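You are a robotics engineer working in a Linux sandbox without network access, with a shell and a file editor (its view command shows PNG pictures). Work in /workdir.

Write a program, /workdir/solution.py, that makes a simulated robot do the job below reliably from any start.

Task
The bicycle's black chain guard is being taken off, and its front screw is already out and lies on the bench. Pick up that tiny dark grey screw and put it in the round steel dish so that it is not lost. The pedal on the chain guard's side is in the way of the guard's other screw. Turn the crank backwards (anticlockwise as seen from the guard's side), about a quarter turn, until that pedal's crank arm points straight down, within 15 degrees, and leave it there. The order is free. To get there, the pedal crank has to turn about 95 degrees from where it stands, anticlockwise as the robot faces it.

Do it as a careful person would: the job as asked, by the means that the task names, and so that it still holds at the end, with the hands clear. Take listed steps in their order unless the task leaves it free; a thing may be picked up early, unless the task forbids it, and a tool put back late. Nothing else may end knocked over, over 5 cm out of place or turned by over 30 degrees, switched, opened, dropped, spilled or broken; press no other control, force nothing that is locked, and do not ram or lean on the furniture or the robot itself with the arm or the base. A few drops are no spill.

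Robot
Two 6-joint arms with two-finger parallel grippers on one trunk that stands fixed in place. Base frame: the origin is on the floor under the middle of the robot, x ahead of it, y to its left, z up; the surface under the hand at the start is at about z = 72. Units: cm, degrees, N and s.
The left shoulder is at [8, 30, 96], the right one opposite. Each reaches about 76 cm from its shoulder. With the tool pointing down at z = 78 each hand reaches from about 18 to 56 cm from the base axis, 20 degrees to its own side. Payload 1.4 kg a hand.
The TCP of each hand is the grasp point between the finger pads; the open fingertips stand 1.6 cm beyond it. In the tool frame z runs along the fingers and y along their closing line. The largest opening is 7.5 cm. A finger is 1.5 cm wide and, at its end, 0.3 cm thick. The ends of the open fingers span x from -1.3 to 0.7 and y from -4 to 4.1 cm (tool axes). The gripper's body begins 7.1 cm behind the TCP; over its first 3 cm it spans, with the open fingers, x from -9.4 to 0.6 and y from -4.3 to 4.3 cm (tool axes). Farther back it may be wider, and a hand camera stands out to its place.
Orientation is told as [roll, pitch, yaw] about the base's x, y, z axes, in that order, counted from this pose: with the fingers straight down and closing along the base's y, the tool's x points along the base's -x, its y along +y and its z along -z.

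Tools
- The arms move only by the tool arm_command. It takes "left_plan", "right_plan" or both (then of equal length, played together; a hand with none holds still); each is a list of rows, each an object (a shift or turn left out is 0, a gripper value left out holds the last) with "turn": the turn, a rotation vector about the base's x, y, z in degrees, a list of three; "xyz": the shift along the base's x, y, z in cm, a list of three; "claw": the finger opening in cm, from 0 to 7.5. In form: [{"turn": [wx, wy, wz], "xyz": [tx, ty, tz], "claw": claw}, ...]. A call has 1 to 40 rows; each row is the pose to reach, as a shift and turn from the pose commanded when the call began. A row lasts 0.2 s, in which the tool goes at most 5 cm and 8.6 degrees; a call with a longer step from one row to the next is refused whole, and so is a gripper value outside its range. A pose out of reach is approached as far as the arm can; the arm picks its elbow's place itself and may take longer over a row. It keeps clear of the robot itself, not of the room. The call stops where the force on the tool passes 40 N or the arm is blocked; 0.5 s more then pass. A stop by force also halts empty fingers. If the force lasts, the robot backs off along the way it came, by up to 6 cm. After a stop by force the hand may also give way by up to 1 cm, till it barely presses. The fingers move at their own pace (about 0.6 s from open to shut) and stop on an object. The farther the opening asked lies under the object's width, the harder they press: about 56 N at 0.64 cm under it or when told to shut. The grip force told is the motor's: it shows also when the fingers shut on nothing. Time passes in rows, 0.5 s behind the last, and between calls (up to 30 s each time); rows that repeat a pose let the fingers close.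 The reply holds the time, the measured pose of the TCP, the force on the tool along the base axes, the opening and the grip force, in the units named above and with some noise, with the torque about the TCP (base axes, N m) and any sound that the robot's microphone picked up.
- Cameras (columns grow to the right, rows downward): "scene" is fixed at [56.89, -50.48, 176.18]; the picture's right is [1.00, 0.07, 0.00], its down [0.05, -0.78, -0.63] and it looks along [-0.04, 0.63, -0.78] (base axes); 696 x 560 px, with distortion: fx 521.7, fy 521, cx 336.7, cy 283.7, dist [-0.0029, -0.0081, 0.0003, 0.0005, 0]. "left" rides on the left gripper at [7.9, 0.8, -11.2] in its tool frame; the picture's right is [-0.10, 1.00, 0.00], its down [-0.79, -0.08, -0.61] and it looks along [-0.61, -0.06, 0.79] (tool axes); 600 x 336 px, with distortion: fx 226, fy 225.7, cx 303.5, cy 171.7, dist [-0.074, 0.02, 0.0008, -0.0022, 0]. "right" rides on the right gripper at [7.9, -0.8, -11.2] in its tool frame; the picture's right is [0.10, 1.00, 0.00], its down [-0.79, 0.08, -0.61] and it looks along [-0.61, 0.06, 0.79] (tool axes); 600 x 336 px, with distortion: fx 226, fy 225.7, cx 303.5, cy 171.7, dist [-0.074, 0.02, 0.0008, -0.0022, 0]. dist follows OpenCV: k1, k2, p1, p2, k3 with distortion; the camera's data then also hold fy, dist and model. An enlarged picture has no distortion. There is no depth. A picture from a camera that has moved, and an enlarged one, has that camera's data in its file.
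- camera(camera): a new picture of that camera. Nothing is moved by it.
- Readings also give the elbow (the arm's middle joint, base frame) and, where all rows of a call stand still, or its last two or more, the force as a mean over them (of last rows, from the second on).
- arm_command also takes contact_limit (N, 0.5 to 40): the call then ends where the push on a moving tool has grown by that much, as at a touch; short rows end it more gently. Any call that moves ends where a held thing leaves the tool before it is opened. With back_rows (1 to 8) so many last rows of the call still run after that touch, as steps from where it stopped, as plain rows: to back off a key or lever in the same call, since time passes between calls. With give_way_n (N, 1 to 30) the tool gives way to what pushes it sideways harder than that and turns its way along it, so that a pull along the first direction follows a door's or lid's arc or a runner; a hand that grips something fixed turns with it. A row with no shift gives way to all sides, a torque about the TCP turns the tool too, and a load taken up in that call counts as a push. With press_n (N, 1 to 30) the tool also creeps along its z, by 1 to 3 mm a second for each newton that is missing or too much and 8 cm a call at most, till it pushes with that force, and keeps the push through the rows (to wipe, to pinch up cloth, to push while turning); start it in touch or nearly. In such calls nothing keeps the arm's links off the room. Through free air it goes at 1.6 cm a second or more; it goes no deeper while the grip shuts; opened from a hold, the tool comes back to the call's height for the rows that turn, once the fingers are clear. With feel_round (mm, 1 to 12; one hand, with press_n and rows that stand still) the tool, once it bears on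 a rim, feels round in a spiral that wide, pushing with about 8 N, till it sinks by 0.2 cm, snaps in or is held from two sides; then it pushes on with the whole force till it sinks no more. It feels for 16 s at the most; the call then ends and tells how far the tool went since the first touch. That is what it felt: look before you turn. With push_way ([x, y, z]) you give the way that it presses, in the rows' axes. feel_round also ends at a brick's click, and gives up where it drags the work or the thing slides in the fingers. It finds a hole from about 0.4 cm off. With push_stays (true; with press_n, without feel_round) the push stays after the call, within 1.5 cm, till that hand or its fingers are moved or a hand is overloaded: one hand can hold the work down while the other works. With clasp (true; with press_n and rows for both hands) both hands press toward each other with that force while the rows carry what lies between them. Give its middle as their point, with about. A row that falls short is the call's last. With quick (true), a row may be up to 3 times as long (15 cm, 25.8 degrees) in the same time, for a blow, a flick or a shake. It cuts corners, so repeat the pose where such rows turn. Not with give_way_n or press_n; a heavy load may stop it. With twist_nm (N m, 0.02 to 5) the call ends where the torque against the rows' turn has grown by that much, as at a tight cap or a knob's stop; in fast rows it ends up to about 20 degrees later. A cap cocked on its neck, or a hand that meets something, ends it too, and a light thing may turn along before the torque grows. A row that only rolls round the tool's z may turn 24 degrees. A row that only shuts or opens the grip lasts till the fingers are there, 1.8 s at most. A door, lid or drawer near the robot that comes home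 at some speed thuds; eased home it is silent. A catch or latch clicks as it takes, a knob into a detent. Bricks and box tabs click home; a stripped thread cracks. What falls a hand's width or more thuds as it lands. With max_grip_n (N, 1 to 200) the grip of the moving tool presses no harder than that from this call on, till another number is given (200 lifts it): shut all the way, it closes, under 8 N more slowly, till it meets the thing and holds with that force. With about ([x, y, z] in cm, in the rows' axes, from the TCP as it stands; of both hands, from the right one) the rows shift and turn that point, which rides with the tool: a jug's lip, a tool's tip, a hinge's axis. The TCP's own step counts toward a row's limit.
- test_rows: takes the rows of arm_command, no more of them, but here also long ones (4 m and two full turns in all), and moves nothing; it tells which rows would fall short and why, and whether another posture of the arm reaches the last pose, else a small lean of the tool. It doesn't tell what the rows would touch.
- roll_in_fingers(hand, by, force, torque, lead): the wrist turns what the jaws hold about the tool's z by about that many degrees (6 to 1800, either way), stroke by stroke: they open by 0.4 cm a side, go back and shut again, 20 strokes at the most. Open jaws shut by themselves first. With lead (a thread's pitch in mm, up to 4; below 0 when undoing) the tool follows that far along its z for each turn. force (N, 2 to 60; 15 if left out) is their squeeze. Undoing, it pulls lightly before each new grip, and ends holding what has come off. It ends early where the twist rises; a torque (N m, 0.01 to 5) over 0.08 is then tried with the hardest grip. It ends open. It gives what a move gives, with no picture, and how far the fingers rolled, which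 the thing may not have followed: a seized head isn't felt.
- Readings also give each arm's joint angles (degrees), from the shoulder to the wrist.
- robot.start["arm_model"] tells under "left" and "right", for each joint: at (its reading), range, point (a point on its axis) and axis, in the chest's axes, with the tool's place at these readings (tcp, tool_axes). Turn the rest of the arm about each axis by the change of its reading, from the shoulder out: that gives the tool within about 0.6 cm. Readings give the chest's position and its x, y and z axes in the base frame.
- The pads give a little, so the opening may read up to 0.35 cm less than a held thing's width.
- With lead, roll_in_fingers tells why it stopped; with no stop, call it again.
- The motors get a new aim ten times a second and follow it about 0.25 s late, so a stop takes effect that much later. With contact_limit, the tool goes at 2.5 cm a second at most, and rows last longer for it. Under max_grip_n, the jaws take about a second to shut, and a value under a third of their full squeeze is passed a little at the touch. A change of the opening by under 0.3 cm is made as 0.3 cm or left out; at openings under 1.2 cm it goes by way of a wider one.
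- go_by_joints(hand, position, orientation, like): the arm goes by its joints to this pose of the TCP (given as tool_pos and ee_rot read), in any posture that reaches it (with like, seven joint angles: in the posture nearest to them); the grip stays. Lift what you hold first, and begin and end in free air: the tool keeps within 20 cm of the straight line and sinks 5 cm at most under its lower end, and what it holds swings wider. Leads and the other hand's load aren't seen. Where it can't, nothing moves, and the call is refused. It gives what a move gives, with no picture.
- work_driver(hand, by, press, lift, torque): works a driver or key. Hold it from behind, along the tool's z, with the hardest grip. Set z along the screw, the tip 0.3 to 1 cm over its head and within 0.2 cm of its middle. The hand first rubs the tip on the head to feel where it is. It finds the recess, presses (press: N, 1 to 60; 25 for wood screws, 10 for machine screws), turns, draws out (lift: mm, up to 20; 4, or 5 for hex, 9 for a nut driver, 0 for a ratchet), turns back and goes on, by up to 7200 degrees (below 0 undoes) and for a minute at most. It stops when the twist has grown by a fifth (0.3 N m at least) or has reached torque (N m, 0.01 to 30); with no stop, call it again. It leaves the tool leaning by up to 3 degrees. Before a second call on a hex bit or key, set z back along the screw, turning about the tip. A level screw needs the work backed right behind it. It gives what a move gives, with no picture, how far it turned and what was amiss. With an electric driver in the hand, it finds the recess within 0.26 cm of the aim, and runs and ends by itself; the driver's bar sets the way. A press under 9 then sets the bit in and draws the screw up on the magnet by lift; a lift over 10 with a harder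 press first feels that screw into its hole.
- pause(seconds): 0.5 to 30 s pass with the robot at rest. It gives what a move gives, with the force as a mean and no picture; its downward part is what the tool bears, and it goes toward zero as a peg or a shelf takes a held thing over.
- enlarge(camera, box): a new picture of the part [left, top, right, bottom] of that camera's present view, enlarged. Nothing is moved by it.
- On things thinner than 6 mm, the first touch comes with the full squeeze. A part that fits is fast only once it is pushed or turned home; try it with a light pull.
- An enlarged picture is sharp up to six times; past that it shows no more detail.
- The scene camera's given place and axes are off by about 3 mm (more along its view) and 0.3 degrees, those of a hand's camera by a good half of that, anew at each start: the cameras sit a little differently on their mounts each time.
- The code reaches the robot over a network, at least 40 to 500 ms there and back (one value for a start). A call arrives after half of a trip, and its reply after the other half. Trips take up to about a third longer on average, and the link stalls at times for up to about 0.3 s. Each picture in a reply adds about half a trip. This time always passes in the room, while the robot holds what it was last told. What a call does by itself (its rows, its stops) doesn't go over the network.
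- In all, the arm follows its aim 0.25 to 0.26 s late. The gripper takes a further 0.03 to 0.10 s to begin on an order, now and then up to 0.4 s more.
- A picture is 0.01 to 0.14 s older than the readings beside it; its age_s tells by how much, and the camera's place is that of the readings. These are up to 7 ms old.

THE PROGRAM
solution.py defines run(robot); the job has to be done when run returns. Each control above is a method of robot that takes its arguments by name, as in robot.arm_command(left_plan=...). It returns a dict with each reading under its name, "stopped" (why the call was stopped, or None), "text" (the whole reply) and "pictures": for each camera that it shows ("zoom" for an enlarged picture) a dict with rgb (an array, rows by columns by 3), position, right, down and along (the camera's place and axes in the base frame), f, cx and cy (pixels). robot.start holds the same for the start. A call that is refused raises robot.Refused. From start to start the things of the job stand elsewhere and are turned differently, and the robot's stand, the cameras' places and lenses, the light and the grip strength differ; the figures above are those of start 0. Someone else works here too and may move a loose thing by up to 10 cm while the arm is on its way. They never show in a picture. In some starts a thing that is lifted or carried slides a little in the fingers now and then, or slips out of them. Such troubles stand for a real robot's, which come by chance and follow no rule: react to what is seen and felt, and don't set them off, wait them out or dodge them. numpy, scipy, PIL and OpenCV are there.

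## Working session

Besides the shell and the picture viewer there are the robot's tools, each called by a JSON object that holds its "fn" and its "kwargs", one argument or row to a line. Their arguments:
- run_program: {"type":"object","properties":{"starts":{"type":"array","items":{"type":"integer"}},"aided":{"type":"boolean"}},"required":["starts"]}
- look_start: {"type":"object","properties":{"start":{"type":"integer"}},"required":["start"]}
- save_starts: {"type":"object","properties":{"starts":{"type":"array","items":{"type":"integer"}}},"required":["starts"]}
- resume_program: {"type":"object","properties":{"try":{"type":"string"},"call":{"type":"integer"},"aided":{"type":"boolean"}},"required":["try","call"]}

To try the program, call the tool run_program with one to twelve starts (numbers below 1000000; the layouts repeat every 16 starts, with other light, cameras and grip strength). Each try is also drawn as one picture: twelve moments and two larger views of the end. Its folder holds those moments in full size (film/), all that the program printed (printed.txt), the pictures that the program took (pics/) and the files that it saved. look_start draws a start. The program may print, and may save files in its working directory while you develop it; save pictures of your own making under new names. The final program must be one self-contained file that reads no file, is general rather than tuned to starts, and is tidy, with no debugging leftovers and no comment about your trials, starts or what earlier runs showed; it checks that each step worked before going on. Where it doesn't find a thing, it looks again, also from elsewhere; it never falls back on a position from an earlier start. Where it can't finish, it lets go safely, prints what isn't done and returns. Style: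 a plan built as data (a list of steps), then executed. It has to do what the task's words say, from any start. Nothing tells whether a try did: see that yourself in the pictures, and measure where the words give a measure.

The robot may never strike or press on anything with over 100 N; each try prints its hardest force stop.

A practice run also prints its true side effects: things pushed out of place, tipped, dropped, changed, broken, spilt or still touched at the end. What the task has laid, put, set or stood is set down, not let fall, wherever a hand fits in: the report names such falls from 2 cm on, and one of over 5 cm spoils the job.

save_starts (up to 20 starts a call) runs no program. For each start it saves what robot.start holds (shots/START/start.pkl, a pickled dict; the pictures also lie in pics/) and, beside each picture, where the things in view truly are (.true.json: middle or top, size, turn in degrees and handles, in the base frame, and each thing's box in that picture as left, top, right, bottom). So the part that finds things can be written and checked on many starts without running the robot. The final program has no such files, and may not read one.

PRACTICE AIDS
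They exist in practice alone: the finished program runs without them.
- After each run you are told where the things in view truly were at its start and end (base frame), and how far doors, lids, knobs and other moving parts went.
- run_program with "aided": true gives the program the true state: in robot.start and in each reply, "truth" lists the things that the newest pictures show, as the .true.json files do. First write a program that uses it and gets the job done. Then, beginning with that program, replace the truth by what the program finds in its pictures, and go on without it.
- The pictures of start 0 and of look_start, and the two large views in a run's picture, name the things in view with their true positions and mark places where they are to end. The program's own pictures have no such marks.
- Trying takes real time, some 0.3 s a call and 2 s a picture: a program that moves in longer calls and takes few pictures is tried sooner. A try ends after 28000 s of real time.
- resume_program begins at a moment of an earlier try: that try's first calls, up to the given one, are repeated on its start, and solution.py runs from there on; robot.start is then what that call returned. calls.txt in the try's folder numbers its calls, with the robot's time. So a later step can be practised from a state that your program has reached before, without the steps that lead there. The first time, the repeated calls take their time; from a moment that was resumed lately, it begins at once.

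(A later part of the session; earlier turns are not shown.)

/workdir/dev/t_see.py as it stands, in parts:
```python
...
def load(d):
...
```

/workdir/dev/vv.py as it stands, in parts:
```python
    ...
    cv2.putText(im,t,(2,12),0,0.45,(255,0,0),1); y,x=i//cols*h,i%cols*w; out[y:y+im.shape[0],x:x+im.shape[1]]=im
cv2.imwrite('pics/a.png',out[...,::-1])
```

```bash
cd /workdir; cat src/2_move.py; cat runs/016_start90052/calls.txt | cut -c1-200 | head -150
```

```text
# ---------------------------------------------------------------- the hands

Pose = namedtuple("Pose", "place axes")         # the TCP and, as columns, the tool's axes; one or many

DOWNWARD = np.diag([-1.0, 1.0, -1.0])
TOE = np.array([0.6, 0.0, 1.6])                 # the fingertips' lowest edge, in tool axes
TIP_WIDTH = 1.2
WRIST_CROSS = np.array([-4.4, 0.0, -16.6])      # where the last two joint axes meet, in tool axes
UPPER_ARM, FOREARM, WRIST_LINK = 26.4, 25.2, 7.4
MOST_LAG = np.array([0.8, 0.8, 1.5])            # how far a hand in free air trails its command
WIDE, NARROW = 7.5, 3.0                         # finger openings

# balls (x, y, z, radius) that cover the hand, in tool axes
FINGER_BALLS = [(x, side * 1.8, z, 0.6) for side in (-1, 1) for z in np.arange(1.0, -7, -1.3) for x in (0.1, z - 1.4)]
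BODY_BALLS = [(x, y, z, 1.5) for x in (-7.9, -4.4, -0.9) for y in (-2.8, 0, 2.8) for z in (-8.6, -12)]
CAMERA_BALLS = [(x, y, z, 0.7) for y in (-2, 0, 2)
                for x, z in ((2, -11.5), (4, -12), (6.3, -12), (7.8, -11.5), (9.4, -10.9), (10, -11.7))]
HAND_BALLS = np.array(FINGER_BALLS + BODY_BALLS + CAMERA_BALLS + [(*WRIST_CROSS, 5.0)])
FOREARM_BALLS = np.arange(0, 21, 5)             # distances back from the wrist
BALL_RADII = np.r_[HAND_BALLS[:, 3], np.full(len(FOREARM_BALLS), 5.0)]


def aimed(heading, tilt, roll=0.0):
    """Tool axes with the fingers leaning by `tilt` from straight down towards `heading`."""
    return spun(UP, heading) @ spun([0, -1, 0], tilt) @ DOWNWARD @ spun(UP, roll)


def shifted(pose, shift):
    return Pose(pose.place + shift, pose.axes)


def height_of(pose):
    """How far the fingertips are over the bench."""
    return (pose.place + pose.axes @ TOE)[..., 2] - BENCH_Z


def at_height(pose, height):
    return shifted(pose, (height - height_of(pose))[..., None] * UP)


def between(first, last, share):
    turn = Rotation.from_matrix(last.axes @ first.axes.swapaxes(-1, -2)).as_rotvec()
    return Pose(first.place + share * (last.place - first.place),
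                Rotation.from_rotvec(share * turn).as_matrix() @ first.axes)


def pinch_pose(point, axes, rise):
    """The pose with these axes that has `point` in the middle of the pads, `rise` over the fingertips."""
    forward = unit(np.cross(axes[..., 1], UP))
    tilt = np.maximum(np.arcsin(-axes[..., 2:, 0]), 0.05)
    bevel = TIP_WIDTH * np.cos(tilt) + (rise - TIP_WIDTH * np.sin(tilt)) * np.tan(np.pi / 4 - tilt)
    lead = (np.minimum(np.minimum(rise / np.tan(tilt), bevel), 1.5) - rise * np.tan(tilt)) / 2
    return Pose(point - rise * UP - lead * forward - axes @ TOE, axes)


class Arm:
    """One arm.  Its poses are true ones: its readings are put right by its latest matched picture."""

    def __init__(self, robot, side):
        self.robot, self.side, self.readings = robot, side, robot.start
        self.sign = 1 if side == "left" else -1
        self.base = np.array([6.0, 30.0 * self.sign, 96.0])     # on the first joint's axis
        self.rest = self.lookout(24, 30, 100, -30, 35)
        self.twist, self.offset, self.matched = np.eye(3), np.zeros(3), False
        self.aim = self.read_pose                               # the commanded pose, as it would read

    def lookout(self, x, y, z, heading, tilt):
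        """A pose given as for the left arm, mirrored for the right one."""
        return Pose(np.array([x, y * self.sign, z], float), aimed(heading * self.sign, tilt))

    @property
    def read_pose(self):
        turn = Rotation.from_euler("xyz", self.readings[self.side + "_ee_rot"], degrees=True)
        return Pose(np.array(self.readings[self.side + "_tool_pos"]), turn.as_matrix() @ DOWNWARD)

    @property
    def pose(self):
        return Pose(self.read_pose.place + self.offset, self.read_pose.axes @ self.twist)

    @property
    def opening(self):
        return self.readings[self.side + "_grip_width"]

    def command(self, rows, end, **options):
        """Play rows that end at the pose `end`, and check that they were played out."""
        self.readings = self.robot.arm_command(**{self.side + "_plan": rows}, **options)
        trouble = self.readings["stopped"]
        if "out of reach" in self.readings["text"] and np.linalg.norm(end.place - self.read_pose.place) > 2.5:
            trouble = trouble or "short of its goal"
        self.aim = self.read_pose if trouble else end
        log_move(self); [log("SHORT", l) for l in self.readings["text"].split("\n") if "out of reach" in l]  # DEV
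        if trouble:
            raise Trouble(f"the {self.side} arm was {trouble}")

    def go(self, *poses, step=3.0, **options):
        """Move in straight lines through these poses."""
        path = [self.aim]
        for pose in poses:
            first, last = path[-1], Pose(pose.place - self.offset, pose.axes @ self.twist.T)
            angle = np.linalg.norm(turn_vector(last.axes @ first.axes.T))
            count = int(max(np.linalg.norm(last.place - first.place) / step, angle / 6)) + 1
            path += [between(first, last, share) for share in np.arange(1, count + 1) / count]
        for start in range(1, len(path), 39):
            part = path[start:start + 39]
            self.command([{"xyz": (pose.place - self.aim.place).tolist(),
                           "turn": turn_vector(pose.axes @ self.aim.axes.T).tolist()}
                          for pose in part + part[-1:]], part[-1], **options)

    def retire(self, *by_way_of):
        """Go to the rest pose.  The hand trails little there, so a larger lag is an error in `aim`."""
        self.go(*by_way_of, self.rest, step=2.0 if by_way_of else 3.0)
        place = self.read_pose.place
        self.aim = Pose(place + np.clip(self.aim.place - place, -0.6, 0.6), self.aim.axes)

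    def miss(self, goal):
        """How far the goal still lies ahead, sideways and up."""
        across = unit(goal.axes[:, 1] * [1, 1, 0])
        return np.array([np.cross(across, UP), across, UP]) @ (goal.place - self.pose.place)

    def nudge(self, goal, step=1.0, **options):
        """Go there, aiming beyond it by as much as the soft joints now trail."""
        lag = np.clip(self.aim.place - self.read_pose.place, -MOST_LAG, MOST_LAG)
        self.go(shifted(goal, lag), step=step, **options)

    def settle(self, goal, tolerance, step=1.0):
        """Nudge the hand till it is near enough, ahead, sideways and up."""
        for _ in range(6):
            self.nudge(goal, step)
            if np.all(np.abs(self.miss(goal)) <= tolerance):
                return
        if np.any(np.abs(self.miss(goal)) > 2 * np.array(tolerance) + 0.6):
            raise Trouble(f"the {self.side} hand did not get to its place")

    def set_fingers(self, opening, force=200):
        self.command([{"claw": opening}] * 8, self.aim, max_grip_n=force)

    def corrected(self, picture):
        """The view in a picture from this hand, with the camera where it truly is."""
        pose = self.pose
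        turn = pose.axes @ self.twist @ pose.axes.T
        return View(picture).moved(turn, pose.place - self.offset, self.offset)

    def look(self, references):
        """The hand camera's view, matched to the bench's pattern; None if it does not match."""
        picture = self.robot.camera(camera=self.side)["pictures"][self.side]
        pose = self.pose
        change = register(self.corrected(picture), references, pose.place, 3 if self.matched else 6)
        log("look", self.side, None if change is None else (pose.axes.T @ turn_vector(change[0]), change[1]))  # DEV
        if change is None:
            keep_view("unmatched " + self.side, self.corrected(picture), pose)  # DEV
            return None
        self.twist = self.twist @ pose.axes.T @ change[0] @ pose.axes
        self.offset, self.matched = self.offset + change[1], True
        keep_view(self.side, self.corrected(picture), self.pose)  # DEV
        return self.corrected(picture)

    def zoom(self, view, points):
        """An enlarged view of these places, which `view` of this hand shows; None if it does not."""
        box = view.box_round(points)
        return box and self.corrected(self.robot.enlarge(camera=self.side, box=box)["pictures"]["zoom"])

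    def posture(self, pose):
        """The bends of elbow and wrist at these poses, and the middles of the balls that cover the arm."""
        axes = pose.axes @ self.twist.T
        cross = pose.place - self.offset + axes @ WRIST_CROSS
        outward = unit((cross - self.base) * [1, 1, 0])
        normal = np.cross(UP, outward)
        link = unit(axes[..., 2] - normal * (axes[..., 2] * normal).sum(-1, keepdims=True))
        shoulder, wrist = self.base + 2 * outward, cross - WRIST_LINK * link
        span = np.linalg.norm(wrist - shoulder, axis=-1, keepdims=True)
        bend = np.arccos(np.clip((span ** 2 - UPPER_ARM ** 2 - FOREARM ** 2) / (2 * UPPER_ARM * FOREARM), -1, 1))
        line = (wrist - shoulder) / span
        forearm = np.cos(bend / 2) * line - np.sin(bend / 2) * np.cross(line, normal)
        wrist_bend = np.arccos(np.clip((forearm * link).sum(-1), -1, 1))
        hand = pose.place[..., None, :] + HAND_BALLS[:, :3] @ pose.axes.swapaxes(-1, -2)
        arm = wrist[..., None, :] - FOREARM_BALLS[:, None] * forearm[..., None, :]
        return np.degrees(bend[..., 0]), np.degrees(wrist_bend), np.concatenate([hand, arm], -2)


def box_distance(points, middle, frame, half):
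    beyond = np.abs((points - middle) @ frame) - half
    return np.linalg.norm(np.maximum(beyond, 0), axis=-1) + np.minimum(beyond.max(-1), 0)


def clearance(balls, dish, crank):
    """The least room between the arm's balls and the bench, the dish's wall and the bicycle."""
    over_bench = np.where(np.arange(len(BALL_RADII)) < len(FINGER_BALLS), 99, balls[..., 2] - BENCH_Z)
    section = np.stack([np.linalg.norm((balls - dish)[..., :2], axis=-1) - FOOT_RADIUS, balls[..., 2] - BENCH_Z], -1)
    wall = np.array([RIM_RADIUS - FOOT_RADIUS, DISH_HEIGHT])
    to_wall = np.linalg.norm(section - np.clip(section @ wall / (wall @ wall), 0, 1)[..., None] * wall, axis=-1)
    return (np.min([over_bench, to_wall, *(box_distance(balls, *box) for box in crank.obstacles())], 0)
            - BALL_RADII).min(-1)


def rate_routes(arm, route, dish, crank):
    """How comfortable the routes through these poses are, at most 2; minus infinity if not feasible."""
    poses = [between(first, last, share) for first, last in zip(route, route[1:]) for share in np.arange(1, 7) / 6]
    elbow, wrist, balls = (np.array(part) for part in zip(*map(arm.posture, poses)))
    room = clearance(balls, dish, crank)
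    feasible = ((room > 0.4) & (elbow > 14) & (wrist < 95)).all(0)
    comfort = np.sqrt(np.clip(room.min(0) / 2.5, 0, 1)) + np.sqrt(np.clip((elbow[-1] - 14) / 30, 0, 1))
    return np.where(feasible, comfort, -np.inf)
1 2.5 s arm_command
2 5.1 s arm_command
3 5.3 s camera
4 5.8 s enlarge
5 6.2 s enlarge
6 7.5 s arm_command
7 8.7 s arm_command
8 9.0 s camera
9 10.6 s camera
10 14.3 s arm_command
11 17.1 s arm_command
12 17.4 s camera
13 19.2 s camera
14 21.0 s enlarge
15 21.5 s enlarge
16 21.9 s enlarge
17 27.1 s arm_command
18 29.9 s arm_command
19 30.2 s camera
20 32.2 s camera
21 34.3 s enlarge
22 34.7 s enlarge
23 35.1 s enlarge
24 35.5 s enlarge
25 37.7 s enlarge
26 38.1 s enlarge
27 38.5 s enlarge
28 39.1 s enlarge
29 39.5 s enlarge
30 39.9 s enlarge
31 40.5 s enlarge
32 40.9 s enlarge
33 41.3 s enlarge
34 44.7 s arm_command
35 45.9 s arm_command
36 48.5 s arm_command
37 52.5 s arm_command
38 52.8 s camera
39 55.1 s enlarge
40 55.8 s enlarge
41 58.4 s arm_command
42 58.6 s camera
43 60.9 s enlarge
44 63.7 s arm_command
45 70.1 s arm_command
46 71.3 s arm_command
47 72.5 s arm_command
48 72.8 s camera
49 73.2 s enlarge
50 73.7 s enlarge
51 76.0 s arm_command
52 78.3 s arm_command
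53 78.5 s camera
54 80.1 s camera
55 83.9 s arm_command
56 86.0 s arm_command
57 86.4 s camera
58 87.9 s camera
59 89.5 s enlarge
60 89.9 s enlarge
61 90.4 s enlarge
62 95.0 s arm_command
63 97.2 s arm_command
64 97.5 s camera
65 99.6 s camera
66 101.7 s enlarge
67 102.2 s enlarge
68 102.6 s enlarge
69 103.0 s enlarge
70 105.0 s enlarge
71 105.4 s enlarge
72 105.9 s enlarge
73 106.4 s enlarge
74 106.8 s enlarge
75 109.4 s arm_command
76 111.8 s arm_command
77 112.1 s camera
78 114.2 s camera
79 116.5 s enlarge
80 116.9 s enlarge
81 117.3 s enlarge
82 117.7 s enlarge
83 119.5 s enlarge
84 119.9 s enlarge
85 120.4 s enlarge
86 122.5 s arm_command
87 124.3 s arm_command
88 124.6 s camera
89 126.4 s camera
90 128.3 s enlarge
91 128.8 s enlarge
92 129.2 s enlarge
93 129.6 s enlarge
94 131.5 s enlarge
95 131.9 s enlarge
96 132.4 s enlarge
97 132.9 s enlarge
98 133.4 s enlarge
99 133.8 s enlarge
100 134.4 s enlarge
101 134.8 s enlarge
102 135.2 s enlarge
103 136.7 s arm_command
104 137.9 s arm_command
105 138.2 s camera
106 138.6 s enlarge
107 139.1 s enlarge
108 141.0 s arm_command
109 142.8 s arm_command
110 143.1 s camera
111 144.6 s camera
112 148.4 s arm_command
113 150.8 s arm_command
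114 151.1 s camera
115 152.8 s camera
116 154.3 s enlarge
117 154.8 s enlarge
118 155.2 s enlarge
119 159.8 s arm_command
120 162.2 s arm_command
121 162.4 s camera
122 164.5 s camera
123 166.7 s enlarge
124 167.1 s enlarge
125 167.5 s enlarge
126 168.0 s enlarge
127 169.5 s enlarge
128 169.9 s enlarge
129 170.4 s enlarge
130 172.4 s arm_command
131 174.3 s arm_command
132 174.6 s camera
133 176.4 s camera
134 178.2 s enlarge
135 178.6 s enlarge
136 179.0 s enlarge
137 179.4 s enlarge
138 181.2 s enlarge
139 181.6 s enlarge
140 182.1 s enlarge
141 182.6 s enlarge
142 183.0 s enlarge
143 183.4 s enlarge
144 184.0 s enlarge
145 184.4 s enlarge
146 186.9 s arm_command
147 189.0 s arm_command
148 189.3 s camera
149 191.4 s camera
150 193.5 s enlarge
```

View /workdir/runs/016_start90052/film.png

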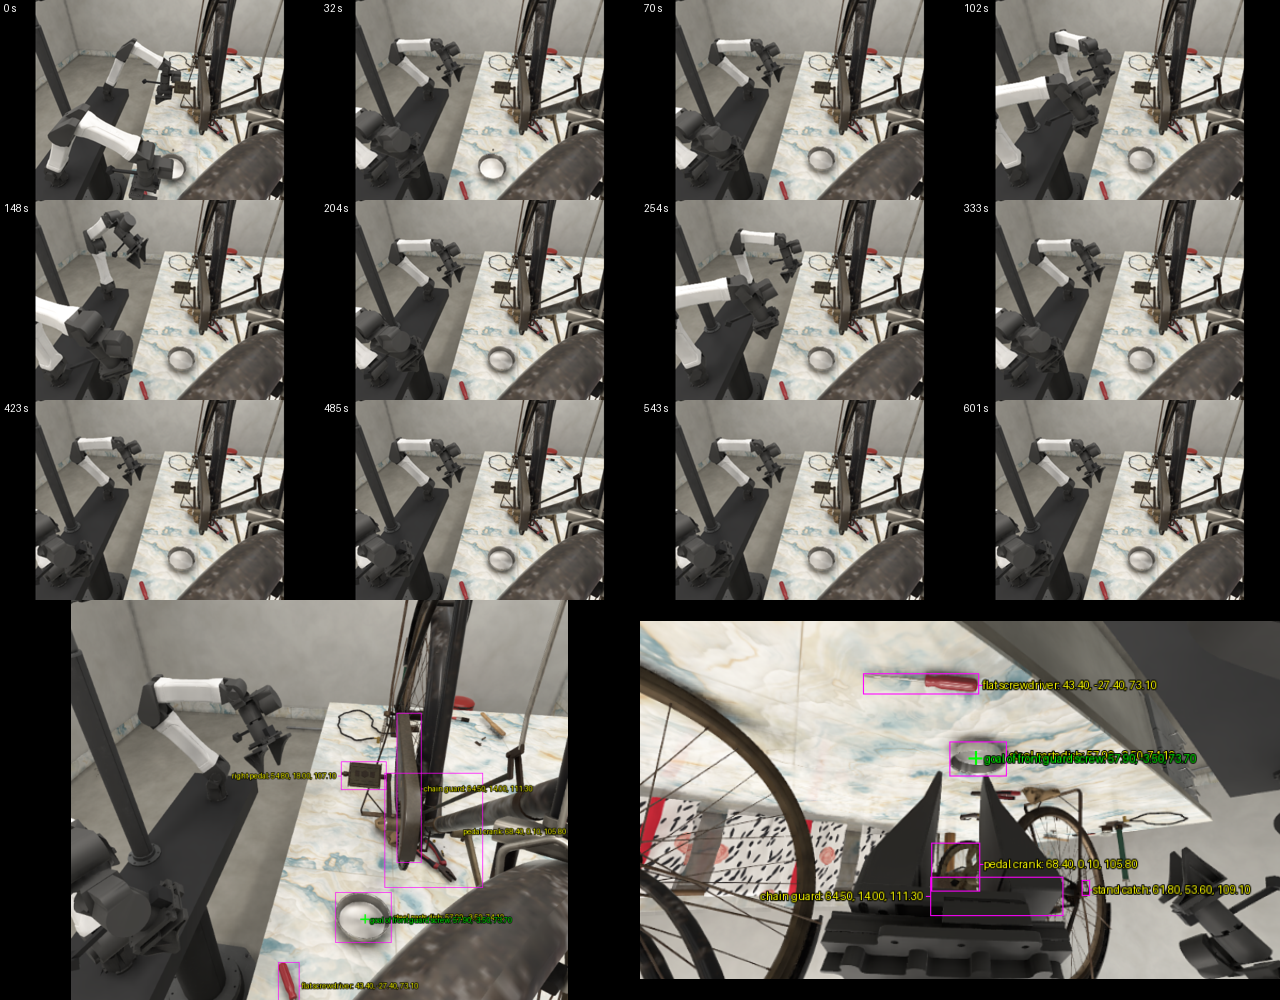

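```bash
cd /workdir; cat dev/vv.py; cat > dev/mont.py <<'EOF'
import sys, cv2, numpy as np, glob
# mont.py dir cols width names...
d, cols, w = sys.argv[1], int(sys.argv[2]), int(sys.argv[3])
ims=[]
for n in sys.argv[4:]:
    for f in sorted(glob.glob(f"{d}/pics/{n}*.png")):
        im=cv2.imread(f); h=int(w*0.62)
        s=min(w/im.shape[1],h/im.shape[0]); im=cv2.resize(im,None,fx=s,fy=s,interpolation=cv2.INTER_AREA)
        c=np.zeros((h,w,3),np.uint8); c[:im.shape[0],:im.shape[1]]=im
        cv2.putText(c,f.split('/')[-1][:-4],(3,14),0,0.5,(0,0,255),1); ims.append(c)
while len(ims)%cols: ims.append(np.zeros_like(ims[0]))
cv2.imwrite("pics/a.png",np.vstack([np.hstack(ims[i:i+cols]) for i in range(0,len(ims),cols)]))
EOF
python3 dev/mont.py runs/016_start90052 3 560 048 051 052 081 083 084 085 086 087 088 089 090; ls runs/016_start90052/pics/*.png | wc -l
```

```text
import sys,pickle,cv2,numpy as np
# vv.py rundir cols width items... (v12 = view, k3 = kept, tag name)
d=sys.argv[1]; cols=int(sys.argv[2]); w=int(sys.argv[3]); V,K=pickle.load(open(d+'/views.pkl','rb')); ims=[]
for a in sys.argv[4:]:
    if a[0]=='k' and a[1:].isdigit(): ims.append((a,K[int(a[1:])]))
    elif a[0]=='v' and a[1:].isdigit(): ims.append((a+' '+V[int(a[1:])][0],V[int(a[1:])][1]['rgb']))
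    else: ims+=[(f'v{i} {v[0]}',v[1]['rgb']) for i,v in enumerate(V) if v[0]==a]
h=int(w*0.58); out=np.zeros((h*((len(ims)+cols-1)//cols),w*cols,3),np.uint8)
for i,(t,im) in enumerate(ims):
    s=min(w/im.shape[1],h/im.shape[0]); im=cv2.resize(im,None,fx=s,fy=s,interpolation=cv2.INTER_AREA)[:h,:w].copy()
    cv2.putText(im,t,(2,12),0,0.45,(255,0,0),1); y,x=i//cols*h,i%cols*w; out[y:y+im.shape[0],x:x+im.shape[1]]=im
cv2.imwrite('pics/a.png',out[...,::-1])
354
```

View /workdir/pics/a.png

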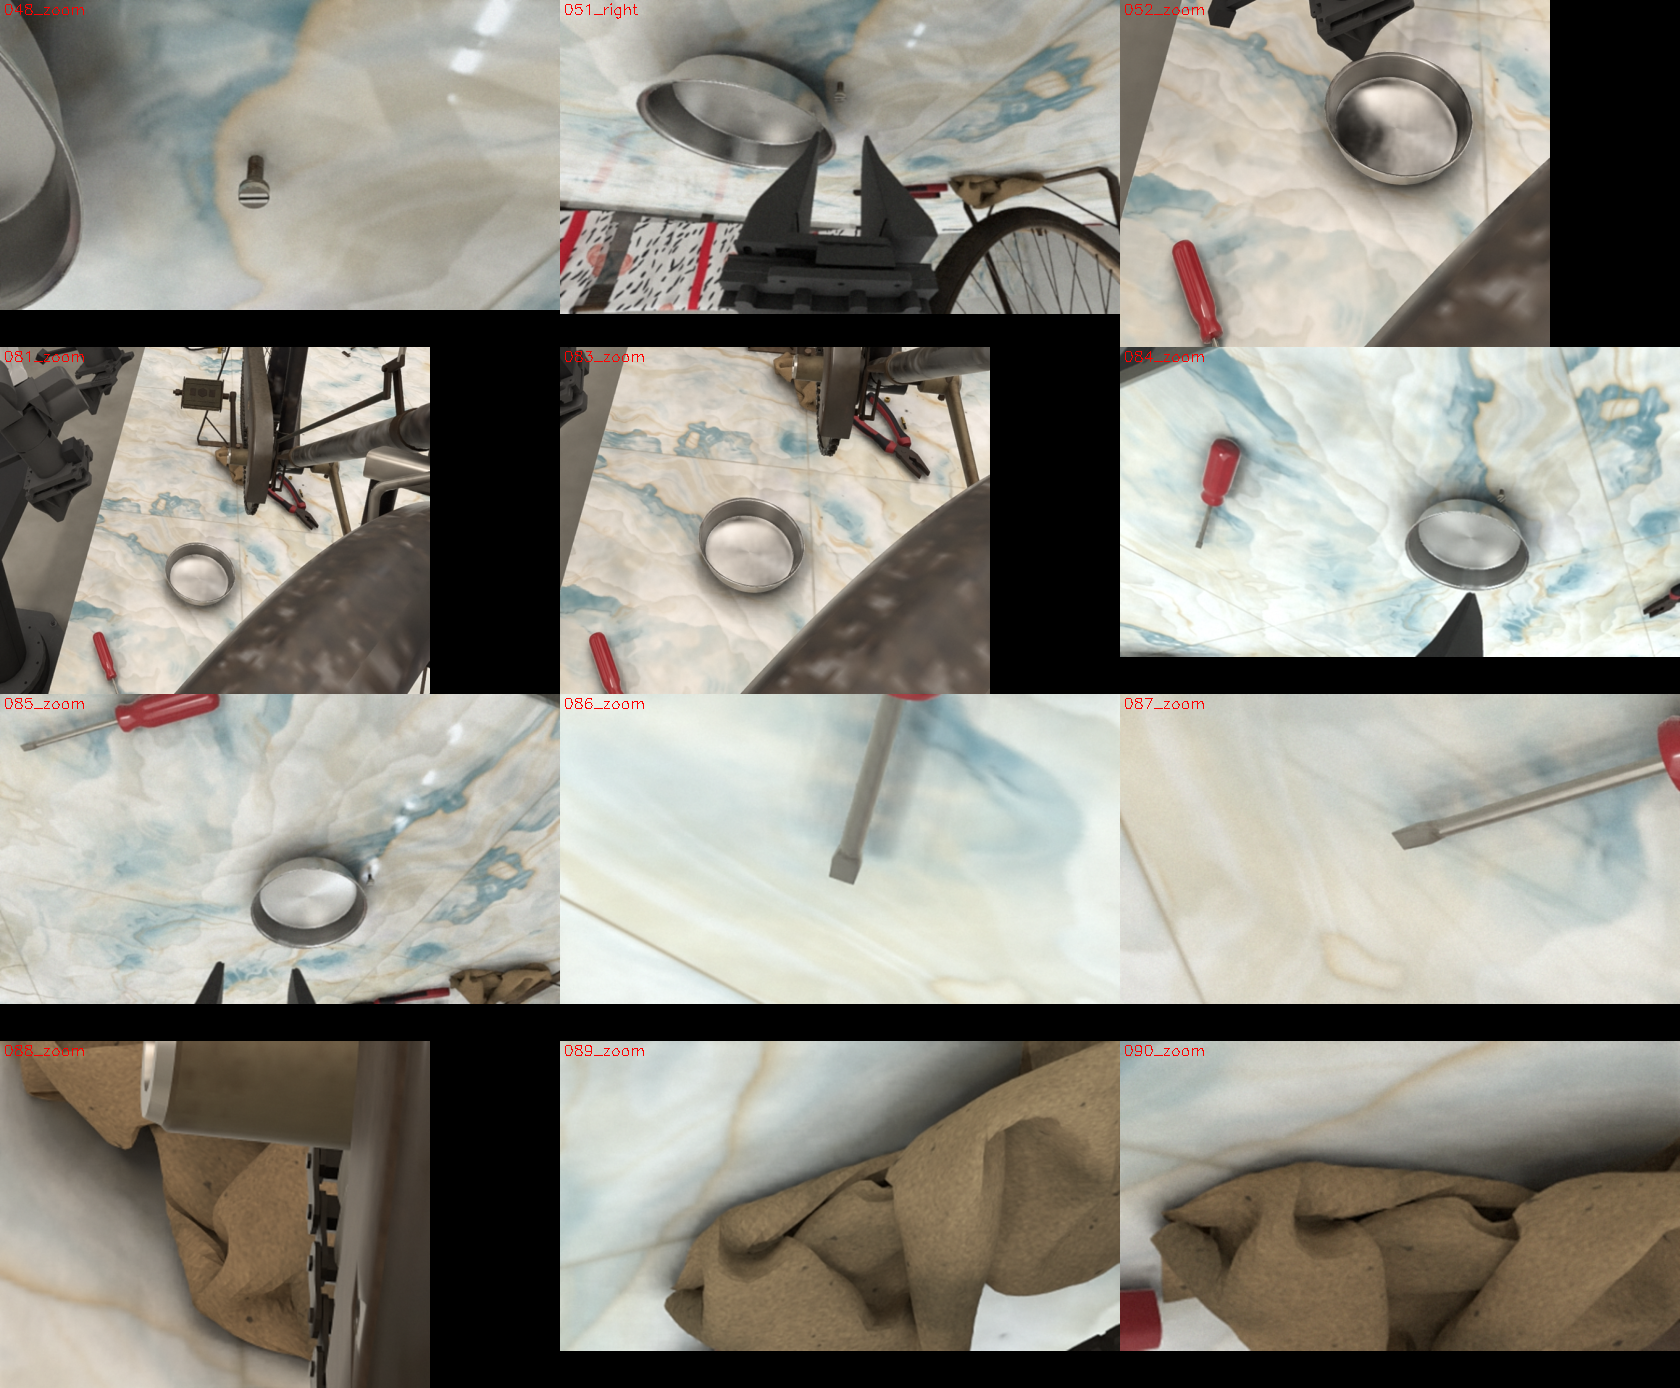

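```bash
cd /workdir; ls runs/016_start90052/pics/*.png | tail -62 | xargs -n1 basename | tr '\n' ' '; tail -70 runs/016_start90052/calls.txt | tr '\n' ';'; cat dev/build.sh; cat dev/lib.py; ls dev src
```

```text
425_left.png 426_right.png 427_zoom.png 430_left.png 431_right.png 432_zoom.png 436_scene.png 437_zoom.png 438_zoom.png 441_left.png 442_right.png 445_left.png 446_right.png 447_zoom.png 450_left.png 451_right.png 452_zoom.png 455_left.png 456_right.png 457_zoom.png 461_scene.png 462_zoom.png 463_zoom.png 466_left.png 467_right.png 470_left.png 471_right.png 472_zoom.png 475_left.png 476_right.png 477_zoom.png 480_left.png 481_right.png 482_zoom.png 486_scene.png 487_zoom.png 488_zoom.png 491_left.png 492_right.png 495_left.png 496_right.png 497_zoom.png 500_left.png 501_right.png 502_zoom.png 505_left.png 506_right.png 507_zoom.png 510_scene.png 511_zoom.png 512_zoom.png 515_left.png 516_right.png 519_left.png 520_right.png 521_zoom.png 524_left.png 525_right.png 526_zoom.png 529_left.png 530_right.png 531_zoom.png 421 514.7 s enlarge;422 517.0 s arm_command;423 519.1 s arm_command;424 519.4 s camera;425 520.6 s camera;426 523.8 s arm_command;427 526.0 s arm_command;428 526.3 s camera;429 526.9 s camera;430 527.6 s enlarge;431 529.8 s arm_command;432 531.6 s arm_command;433 531.9 s camera;434 532.5 s camera;435 533.2 s enlarge;436 534.9 s arm_command;437 536.3 s arm_command;438 536.6 s camera;439 537.3 s camera;440 537.9 s enlarge;441 540.7 s arm_command;442 543.5 s arm_command;443 543.8 s camera;444 544.2 s enlarge;445 544.6 s enlarge;446 546.5 s arm_command;447 548.3 s arm_command;448 548.6 s camera;449 549.8 s camera;450 553.0 s arm_command;451 555.5 s arm_command;452 555.7 s camera;453 556.4 s camera;454 557.0 s enlarge;455 558.8 s arm_command;456 560.2 s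 arm_command;457 560.5 s camera;458 561.1 s camera;459 561.8 s enlarge;460 563.5 s arm_command;461 565.0 s arm_command;462 565.2 s camera;463 566.1 s camera;464 566.8 s enlarge;465 569.6 s arm_command;466 572.4 s arm_command;467 572.6 s camera;468 573.1 s enlarge;469 573.5 s enlarge;470 574.8 s arm_command;471 576.0 s arm_command;472 576.3 s camera;473 577.3 s camera;474 580.3 s arm_command;475 583.1 s arm_command;476 583.4 s camera;477 584.0 s camera;478 584.6 s enlarge;479 586.4 s arm_command;480 587.8 s arm_command;481 588.1 s camera;482 588.8 s camera;483 589.4 s enlarge;484 591.6 s arm_command;485 593.4 s arm_command;486 593.7 s camera;487 594.4 s camera;488 595.0 s enlarge;489 598.0 s arm_command;490 600.6 s arm_command;#!/bin/sh
# dev/build.sh [final | inject-names...]
cd /workdir
if [ "$1" = final ]; then cat src/[0-9]*.py | grep -v '# DEV$' > solution.py; else cat src/[0-9]*.py dev/devlog.py > solution.py; echo "INJECT='$*'.split()" >> solution.py; fi
python3 -c "import ast;ast.parse(open('solution.py').read())" && wc -l solution.py
import pickle,glob,sys,time,json
exec(open('/workdir/solution.py').read())
def mk(d):
    v=View.__new__(View); v.__dict__.update(d); return v
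def views(d):
    V,K=pickle.load(open(d+'/views.pkl','rb')); return [(t,mk(v),None if p is None else Pose(*p),T) for t,v,p,T in V]
def save(im,name='pics/a.png'): cv2.imwrite(name,np.ascontiguousarray(im[...,::-1]))
dev:
base.py
build.sh
chk.py
crank.py
devlog.py
e1.py
e2.py
e3.py
ed.py
final_v1.py
lg.sh
lib.py
mont.py
reg.py
rivals.py
src_v1
src_v2
src_v3
sum.py
t1.py
t_box.py
t_lone.py
t_look.py
t_look2.py
t_map.py
t_pedal.py
t_plan.py
t_reg.py
t_see.py
tagm.py
tips.py
v1.py
vv.py

src:
1_see.py
2_move.py
3_job.py
```

```bash
cd /workdir; python3 dev/mont.py runs/016_start90052 4 420 009 010 015 016 515 516 519 520 524 525 529 530; python3 - <<'EOF'
import glob,json,numpy as np
for f in sorted(glob.glob('runs/016_start90052/pics/*_left.json'))+sorted(glob.glob('runs/016_start90052/pics/*_right.json')):
    j=json.load(open(f)); 
    c=j
    print(f.split('/')[-1][:-5], np.round(c['position'],1), np.round(c['along'],2), np.round(c['right'],2))
EOF
```

```text
000_left [31.8 31.  99.7] [ 0.61 -0.05 -0.79] [0.1  1.   0.01]
009_left [ 13.4  37.2 104.7] [ 0.8  -0.52 -0.3 ] [0.56 0.82 0.06]
015_left [ 20.2  31.4 123. ] [ 0.92 -0.38 -0.09] [0.39 0.92 0.1 ]
023_left [ 13.8  36.9 105.2] [ 0.81 -0.51 -0.29] [0.55 0.83 0.07]
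065_left [ 20.9  19.  111. ] [ 0.87 -0.2  -0.46] [0.25 0.96 0.06]
070_left [ 21.3  37.1 121.7] [ 0.92 -0.38 -0.07] [0.39 0.92 0.07]
079_left [ 21.1  18.9 111.6] [ 0.87 -0.2  -0.45] [0.26 0.96 0.07]
094_left [ 23.1  37.3 109.7] [ 0.82 -0.26 -0.52] [0.32 0.94 0.04]
107_left [ 14.   37.2 104.9] [ 0.81 -0.5  -0.3 ] [0.55 0.83 0.08]
130_left [ 22.8  37.8 110.1] [ 0.8  -0.27 -0.54] [0.35 0.94 0.06]
135_left [ 19.4  20.7 121.9] [ 0.98 -0.18 -0.09] [0.19 0.98 0.09]
143_left [ 22.9  37.3 110.6] [ 0.82 -0.25 -0.51] [0.32 0.95 0.05]
155_left [ 13.8  37.3 104.9] [ 0.81 -0.5  -0.3 ] [0.55 0.83 0.08]
173_left [ 21.1  19.1 111.1] [ 0.87 -0.2  -0.46] [0.26 0.96 0.06]
192_left [ 14.1  36.8 104.7] [ 0.81 -0.52 -0.27] [0.55 0.83 0.06]
197_left [ 20.3  31.6 123.1] [ 0.92 -0.39 -0.09] [0.4  0.91 0.09]
205_left [ 14.1  36.8 105.5] [ 0.81 -0.51 -0.3 ] [0.55 0.83 0.07]
223_left [ 21.   19.1 111. ] [ 0.87 -0.2  -0.46] [0.25 0.97 0.06]
237_left [ 22.8  37.3 109.7] [ 0.82 -0.26 -0.52] [0.33 0.94 0.05]
254_left [ 21.   19.1 110.9] [ 0.87 -0.2  -0.45] [0.25 0.97 0.06]
258_left [ 21.2  37.  121.7] [ 0.92 -0.38 -0.07] [0.39 0.92 0.07]
266_left [ 21.   18.9 111.6] [ 0.87 -0.2  -0.45] [0.26 0.96 0.07]
280_left [ 22.9  37.4 109.8] [ 0.82 -0.26 -0.51] [0.33 0.94 0.04]
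292_left [ 13.9  37.3 104.8] [ 0.81 -0.51 -0.3 ] [0.55 0.83 0.08]
315_left [ 22.9  37.8 110. ] [ 0.8  -0.26 -0.53] [0.34 0.94 0.06]
319_left [ 19.4  20.7 121.9] [ 0.98 -0.18 -0.09] [0.19 0.98 0.09]
327_left [ 22.8  37.2 110.6] [ 0.82 -0.26 -0.51] [0.32 0.94 0.05]
338_left [ 13.8  37.3 104.8] [ 0.81 -0.5  -0.29] [0.55 0.83 0.08]
356_left [ 21.   19.  111.2] [ 0.86 -0.2  -0.46] [0.26 0.96 0.06]
375_left [ 14.1  36.8 104.8] [ 0.81 -0.52 -0.27] [0.55 0.83 0.07]
379_left [ 20.3  31.5 123.1] [ 0.92 -0.39 -0.09] [0.39 0.91 0.1 ]
387_left [ 14.4  37.2 106.3] [ 0.8  -0.51 -0.31] [0.55 0.83 0.08]
396_left [ 21.8  17.8 111.1] [ 0.87 -0.18 -0.46] [0.24 0.97 0.08]
403_left [ 23.6  36.3 110.2] [ 0.81 -0.23 -0.54] [0.32 0.94 0.09]
416_left [ 21.7  17.8 111.2] [ 0.87 -0.18 -0.46] [0.24 0.97 0.08]
420_left [ 21.9  36.1 122.3] [ 0.93 -0.35 -0.1 ] [0.36 0.93 0.11]
425_left [ 20.2  19.6 122.4] [ 0.98 -0.16 -0.1 ] [0.17 0.98 0.1 ]
430_left [ 21.   30.1 123.1] [ 0.93 -0.35 -0.11] [0.36 0.93 0.1 ]
441_left [ 14.3  36.  105.3] [ 0.82 -0.48 -0.31] [0.53 0.84 0.09]
445_left [ 20.8  30.4 123.3] [ 0.93 -0.36 -0.1 ] [0.37 0.92 0.1 ]
450_left [ 21.8  36.2 122.5] [ 0.93 -0.35 -0.09] [0.36 0.93 0.11]
455_left [ 20.   19.5 122.4] [ 0.98 -0.16 -0.1 ] [0.17 0.98 0.09]
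466_left [ 21.8  17.8 111.3] [ 0.87 -0.17 -0.46] [0.23 0.97 0.08]
470_left [ 21.8  36.2 122.3] [ 0.93 -0.35 -0.1 ] [0.36 0.93 0.11]
475_left [ 20.1  19.6 122.2] [ 0.98 -0.16 -0.09] [0.17 0.98 0.1 ]
480_left [ 21.   30.2 123.2] [ 0.93 -0.35 -0.1 ] [0.36 0.93 0.1 ]
491_left [ 23.7  36.6 110.2] [ 0.81 -0.24 -0.54] [0.33 0.94 0.08]
495_left [ 20.1  19.6 122.3] [ 0.98 -0.16 -0.1 ] [0.17 0.98 0.1 ]
500_left [ 21.1  30.  123.2] [ 0.93 -0.35 -0.11] [0.36 0.93 0.1 ]
505_left [ 21.6  36.1 122.5] [ 0.93 -0.35 -0.09] [0.36 0.93 0.11]
515_left [ 14.4  36.  105.2] [ 0.82 -0.49 -0.31] [0.53 0.84 0.09]
519_left [ 20.8  30.4 123.3] [ 0.93 -0.36 -0.1 ] [0.37 0.92 0.11]
524_left [ 21.8  36.1 122.6] [ 0.93 -0.35 -0.09] [0.36 0.93 0.11]
529_left [ 20.1  19.6 122.2] [ 0.98 -0.16 -0.1 ] [0.17 0.98 0.1 ]
000_right [ 31.8 -31.   99.7] [ 0.61  0.06 -0.79] [-0.09  1.    0.01]
010_right [ 13.2 -37.3 104.8] [ 0.8   0.52 -0.3 ] [-0.56  0.83 -0.06]
016_right [ 22.2 -28.9 123.2] [ 0.77  0.64 -0.09] [-0.64  0.76 -0.11]
024_right [ 14.2 -37.6 105.2] [ 0.78  0.54 -0.3 ] [-0.59  0.8  -0.08]
046_right [36.7 -1.8 89.2] [ 0.89  0.27 -0.38] [-0.31  0.95 -0.07]
051_right [40.3 -0.1 84.2] [ 0.89  0.27 -0.36] [-0.31  0.95 -0.05]
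066_right [ 21.  -19.  111.3] [ 0.86  0.24 -0.45] [-0.29  0.95 -0.04]
071_right [ 21.  -22.8 122.3] [ 0.86  0.5  -0.09] [-0.51  0.86 -0.1 ]
080_right [ 21.3 -19.4 111.7] [ 0.86  0.25 -0.45] [-0.3   0.95 -0.05]
095_right [ 23.1 -38.1 110.3] [ 0.79  0.29 -0.53] [-0.37  0.93 -0.04]
108_right [ 14.3 -37.7 105.1] [ 0.79  0.54 -0.3 ] [-0.59  0.8  -0.09]
131_right [ 23.3 -38.1 110.2] [ 0.79  0.3  -0.54] [-0.39  0.92 -0.05]
136_right [ 23.1 -33.8 122.4] [ 0.78  0.62 -0.1 ] [-0.62  0.77 -0.11]
144_right [ 23.5 -37.9 110.5] [ 0.79  0.31 -0.53] [-0.39  0.92 -0.05]
156_right [ 14.2 -37.6 105.2] [ 0.79  0.53 -0.3 ] [-0.58  0.81 -0.09]
174_right [ 21.3 -19.4 111.2] [ 0.85  0.24 -0.46] [-0.3   0.95 -0.06]
193_right [ 14.3 -37.6 105.3] [ 0.78  0.55 -0.29] [-0.59  0.8  -0.08]
198_right [ 22.4 -29.  123.2] [ 0.76  0.64 -0.09] [-0.65  0.75 -0.11]
206_right [ 14.4 -37.4 105.2] [ 0.78  0.55 -0.3 ] [-0.59  0.8  -0.08]
224_right [ 21.3 -19.4 111.1] [ 0.85  0.24 -0.46] [-0.3   0.95 -0.06]
238_right [ 23.2 -38.2 110.2] [ 0.79  0.3  -0.54] [-0.38  0.92 -0.04]
255_right [ 21.  -19.4 111.1] [ 0.86  0.24 -0.46] [-0.3   0.95 -0.06]
259_right [ 20.9 -22.8 122.3] [ 0.86  0.5  -0.09] [-0.5   0.86 -0.1 ]
267_right [ 21.4 -19.3 111.6] [ 0.86  0.24 -0.45] [-0.3   0.95 -0.05]
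281_right [ 23.1 -38.1 110.2] [ 0.79  0.29 -0.54] [-0.37  0.93 -0.05]
293_right [ 14.3 -37.7 105.2] [ 0.79  0.54 -0.3 ] [-0.59  0.8  -0.09]
316_right [ 23.2 -38.2 110.3] [ 0.79  0.3  -0.54] [-0.38  0.92 -0.05]
320_right [ 23.1 -33.8 122.3] [ 0.78  0.61 -0.1 ] [-0.62  0.77 -0.12]
328_right [ 23.6 -37.8 110.5] [ 0.79  0.31 -0.53] [-0.39  0.92 -0.05]
339_right [ 14.2 -37.6 105.2] [ 0.79  0.54 -0.31] [-0.58  0.81 -0.09]
357_right [ 21.1 -19.6 111.3] [ 0.85  0.24 -0.46] [-0.3   0.95 -0.06]
376_right [ 13.8 -37.6 105.6] [ 0.79  0.54 -0.3 ] [-0.59  0.8  -0.09]
380_right [ 21.3 -29.8 124. ] [ 0.76  0.64 -0.1 ] [-0.65  0.75 -0.11]
388_right [ 12.1 -40.3 105.6] [ 0.77  0.56 -0.31] [-0.6   0.8  -0.07]
397_right [ 19.2 -22.3 111.6] [ 0.85  0.26 -0.46] [-0.31  0.95 -0.04]
404_right [ 20.9 -40.8 110.7] [ 0.79  0.31 -0.54] [-0.39  0.92 -0.04]
417_right [ 19.  -22.3 111.5] [ 0.85  0.26 -0.46] [-0.31  0.95 -0.04]
421_right [ 18.9 -25.7 122.8] [ 0.86  0.51 -0.1 ] [-0.51  0.85 -0.09]
426_right [ 21.1 -36.4 122.6] [ 0.77  0.63 -0.1 ] [-0.64  0.76 -0.1 ]
431_right [ 20.3 -31.7 123.6] [ 0.75  0.66 -0.11] [-0.67  0.74 -0.08]
442_right [ 12.1 -40.4 105.8] [ 0.77  0.56 -0.31] [-0.6   0.79 -0.07]
446_right [ 20.2 -31.7 123.7] [ 0.75  0.65 -0.09] [-0.66  0.75 -0.1 ]
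451_right [ 18.8 -25.7 122.7] [ 0.85  0.51 -0.11] [-0.52  0.85 -0.09]
456_right [ 21.1 -36.4 122.6] [ 0.77  0.63 -0.1 ] [-0.64  0.76 -0.1 ]
467_right [ 19.  -22.2 111.5] [ 0.85  0.26 -0.46] [-0.31  0.95 -0.04]
471_right [ 18.8 -25.6 122.6] [ 0.86  0.51 -0.1 ] [-0.52  0.85 -0.1 ]
476_right [ 21.1 -36.3 122.6] [ 0.77  0.63 -0.1 ] [-0.64  0.76 -0.1 ]
481_right [ 20.2 -31.6 123.7] [ 0.75  0.65 -0.1 ] [-0.66  0.75 -0.09]
492_right [ 21.  -41.  110.5] [ 0.78  0.32 -0.53] [-0.39  0.92 -0.04]
496_right [ 21.  -36.6 122.6] [ 0.77  0.63 -0.1 ] [-0.64  0.76 -0.1 ]
501_right [ 20.2 -31.7 123.6] [ 0.75  0.65 -0.11] [-0.66  0.74 -0.09]
506_right [ 18.9 -25.8 122.8] [ 0.85  0.52 -0.11] [-0.52  0.85 -0.09]
516_right [ 12.1 -40.4 105.7] [ 0.77  0.55 -0.3 ] [-0.6   0.8  -0.08]
520_right [ 20.3 -31.7 123.7] [ 0.75  0.66 -0.1 ] [-0.66  0.74 -0.1 ]
525_right [ 18.8 -25.8 122.7] [ 0.85  0.52 -0.11] [-0.52  0.85 -0.09]
530_right [ 21.1 -36.3 122.5] [ 0.77  0.63 -0.1 ] [-0.64  0.76 -0.1 ]
```

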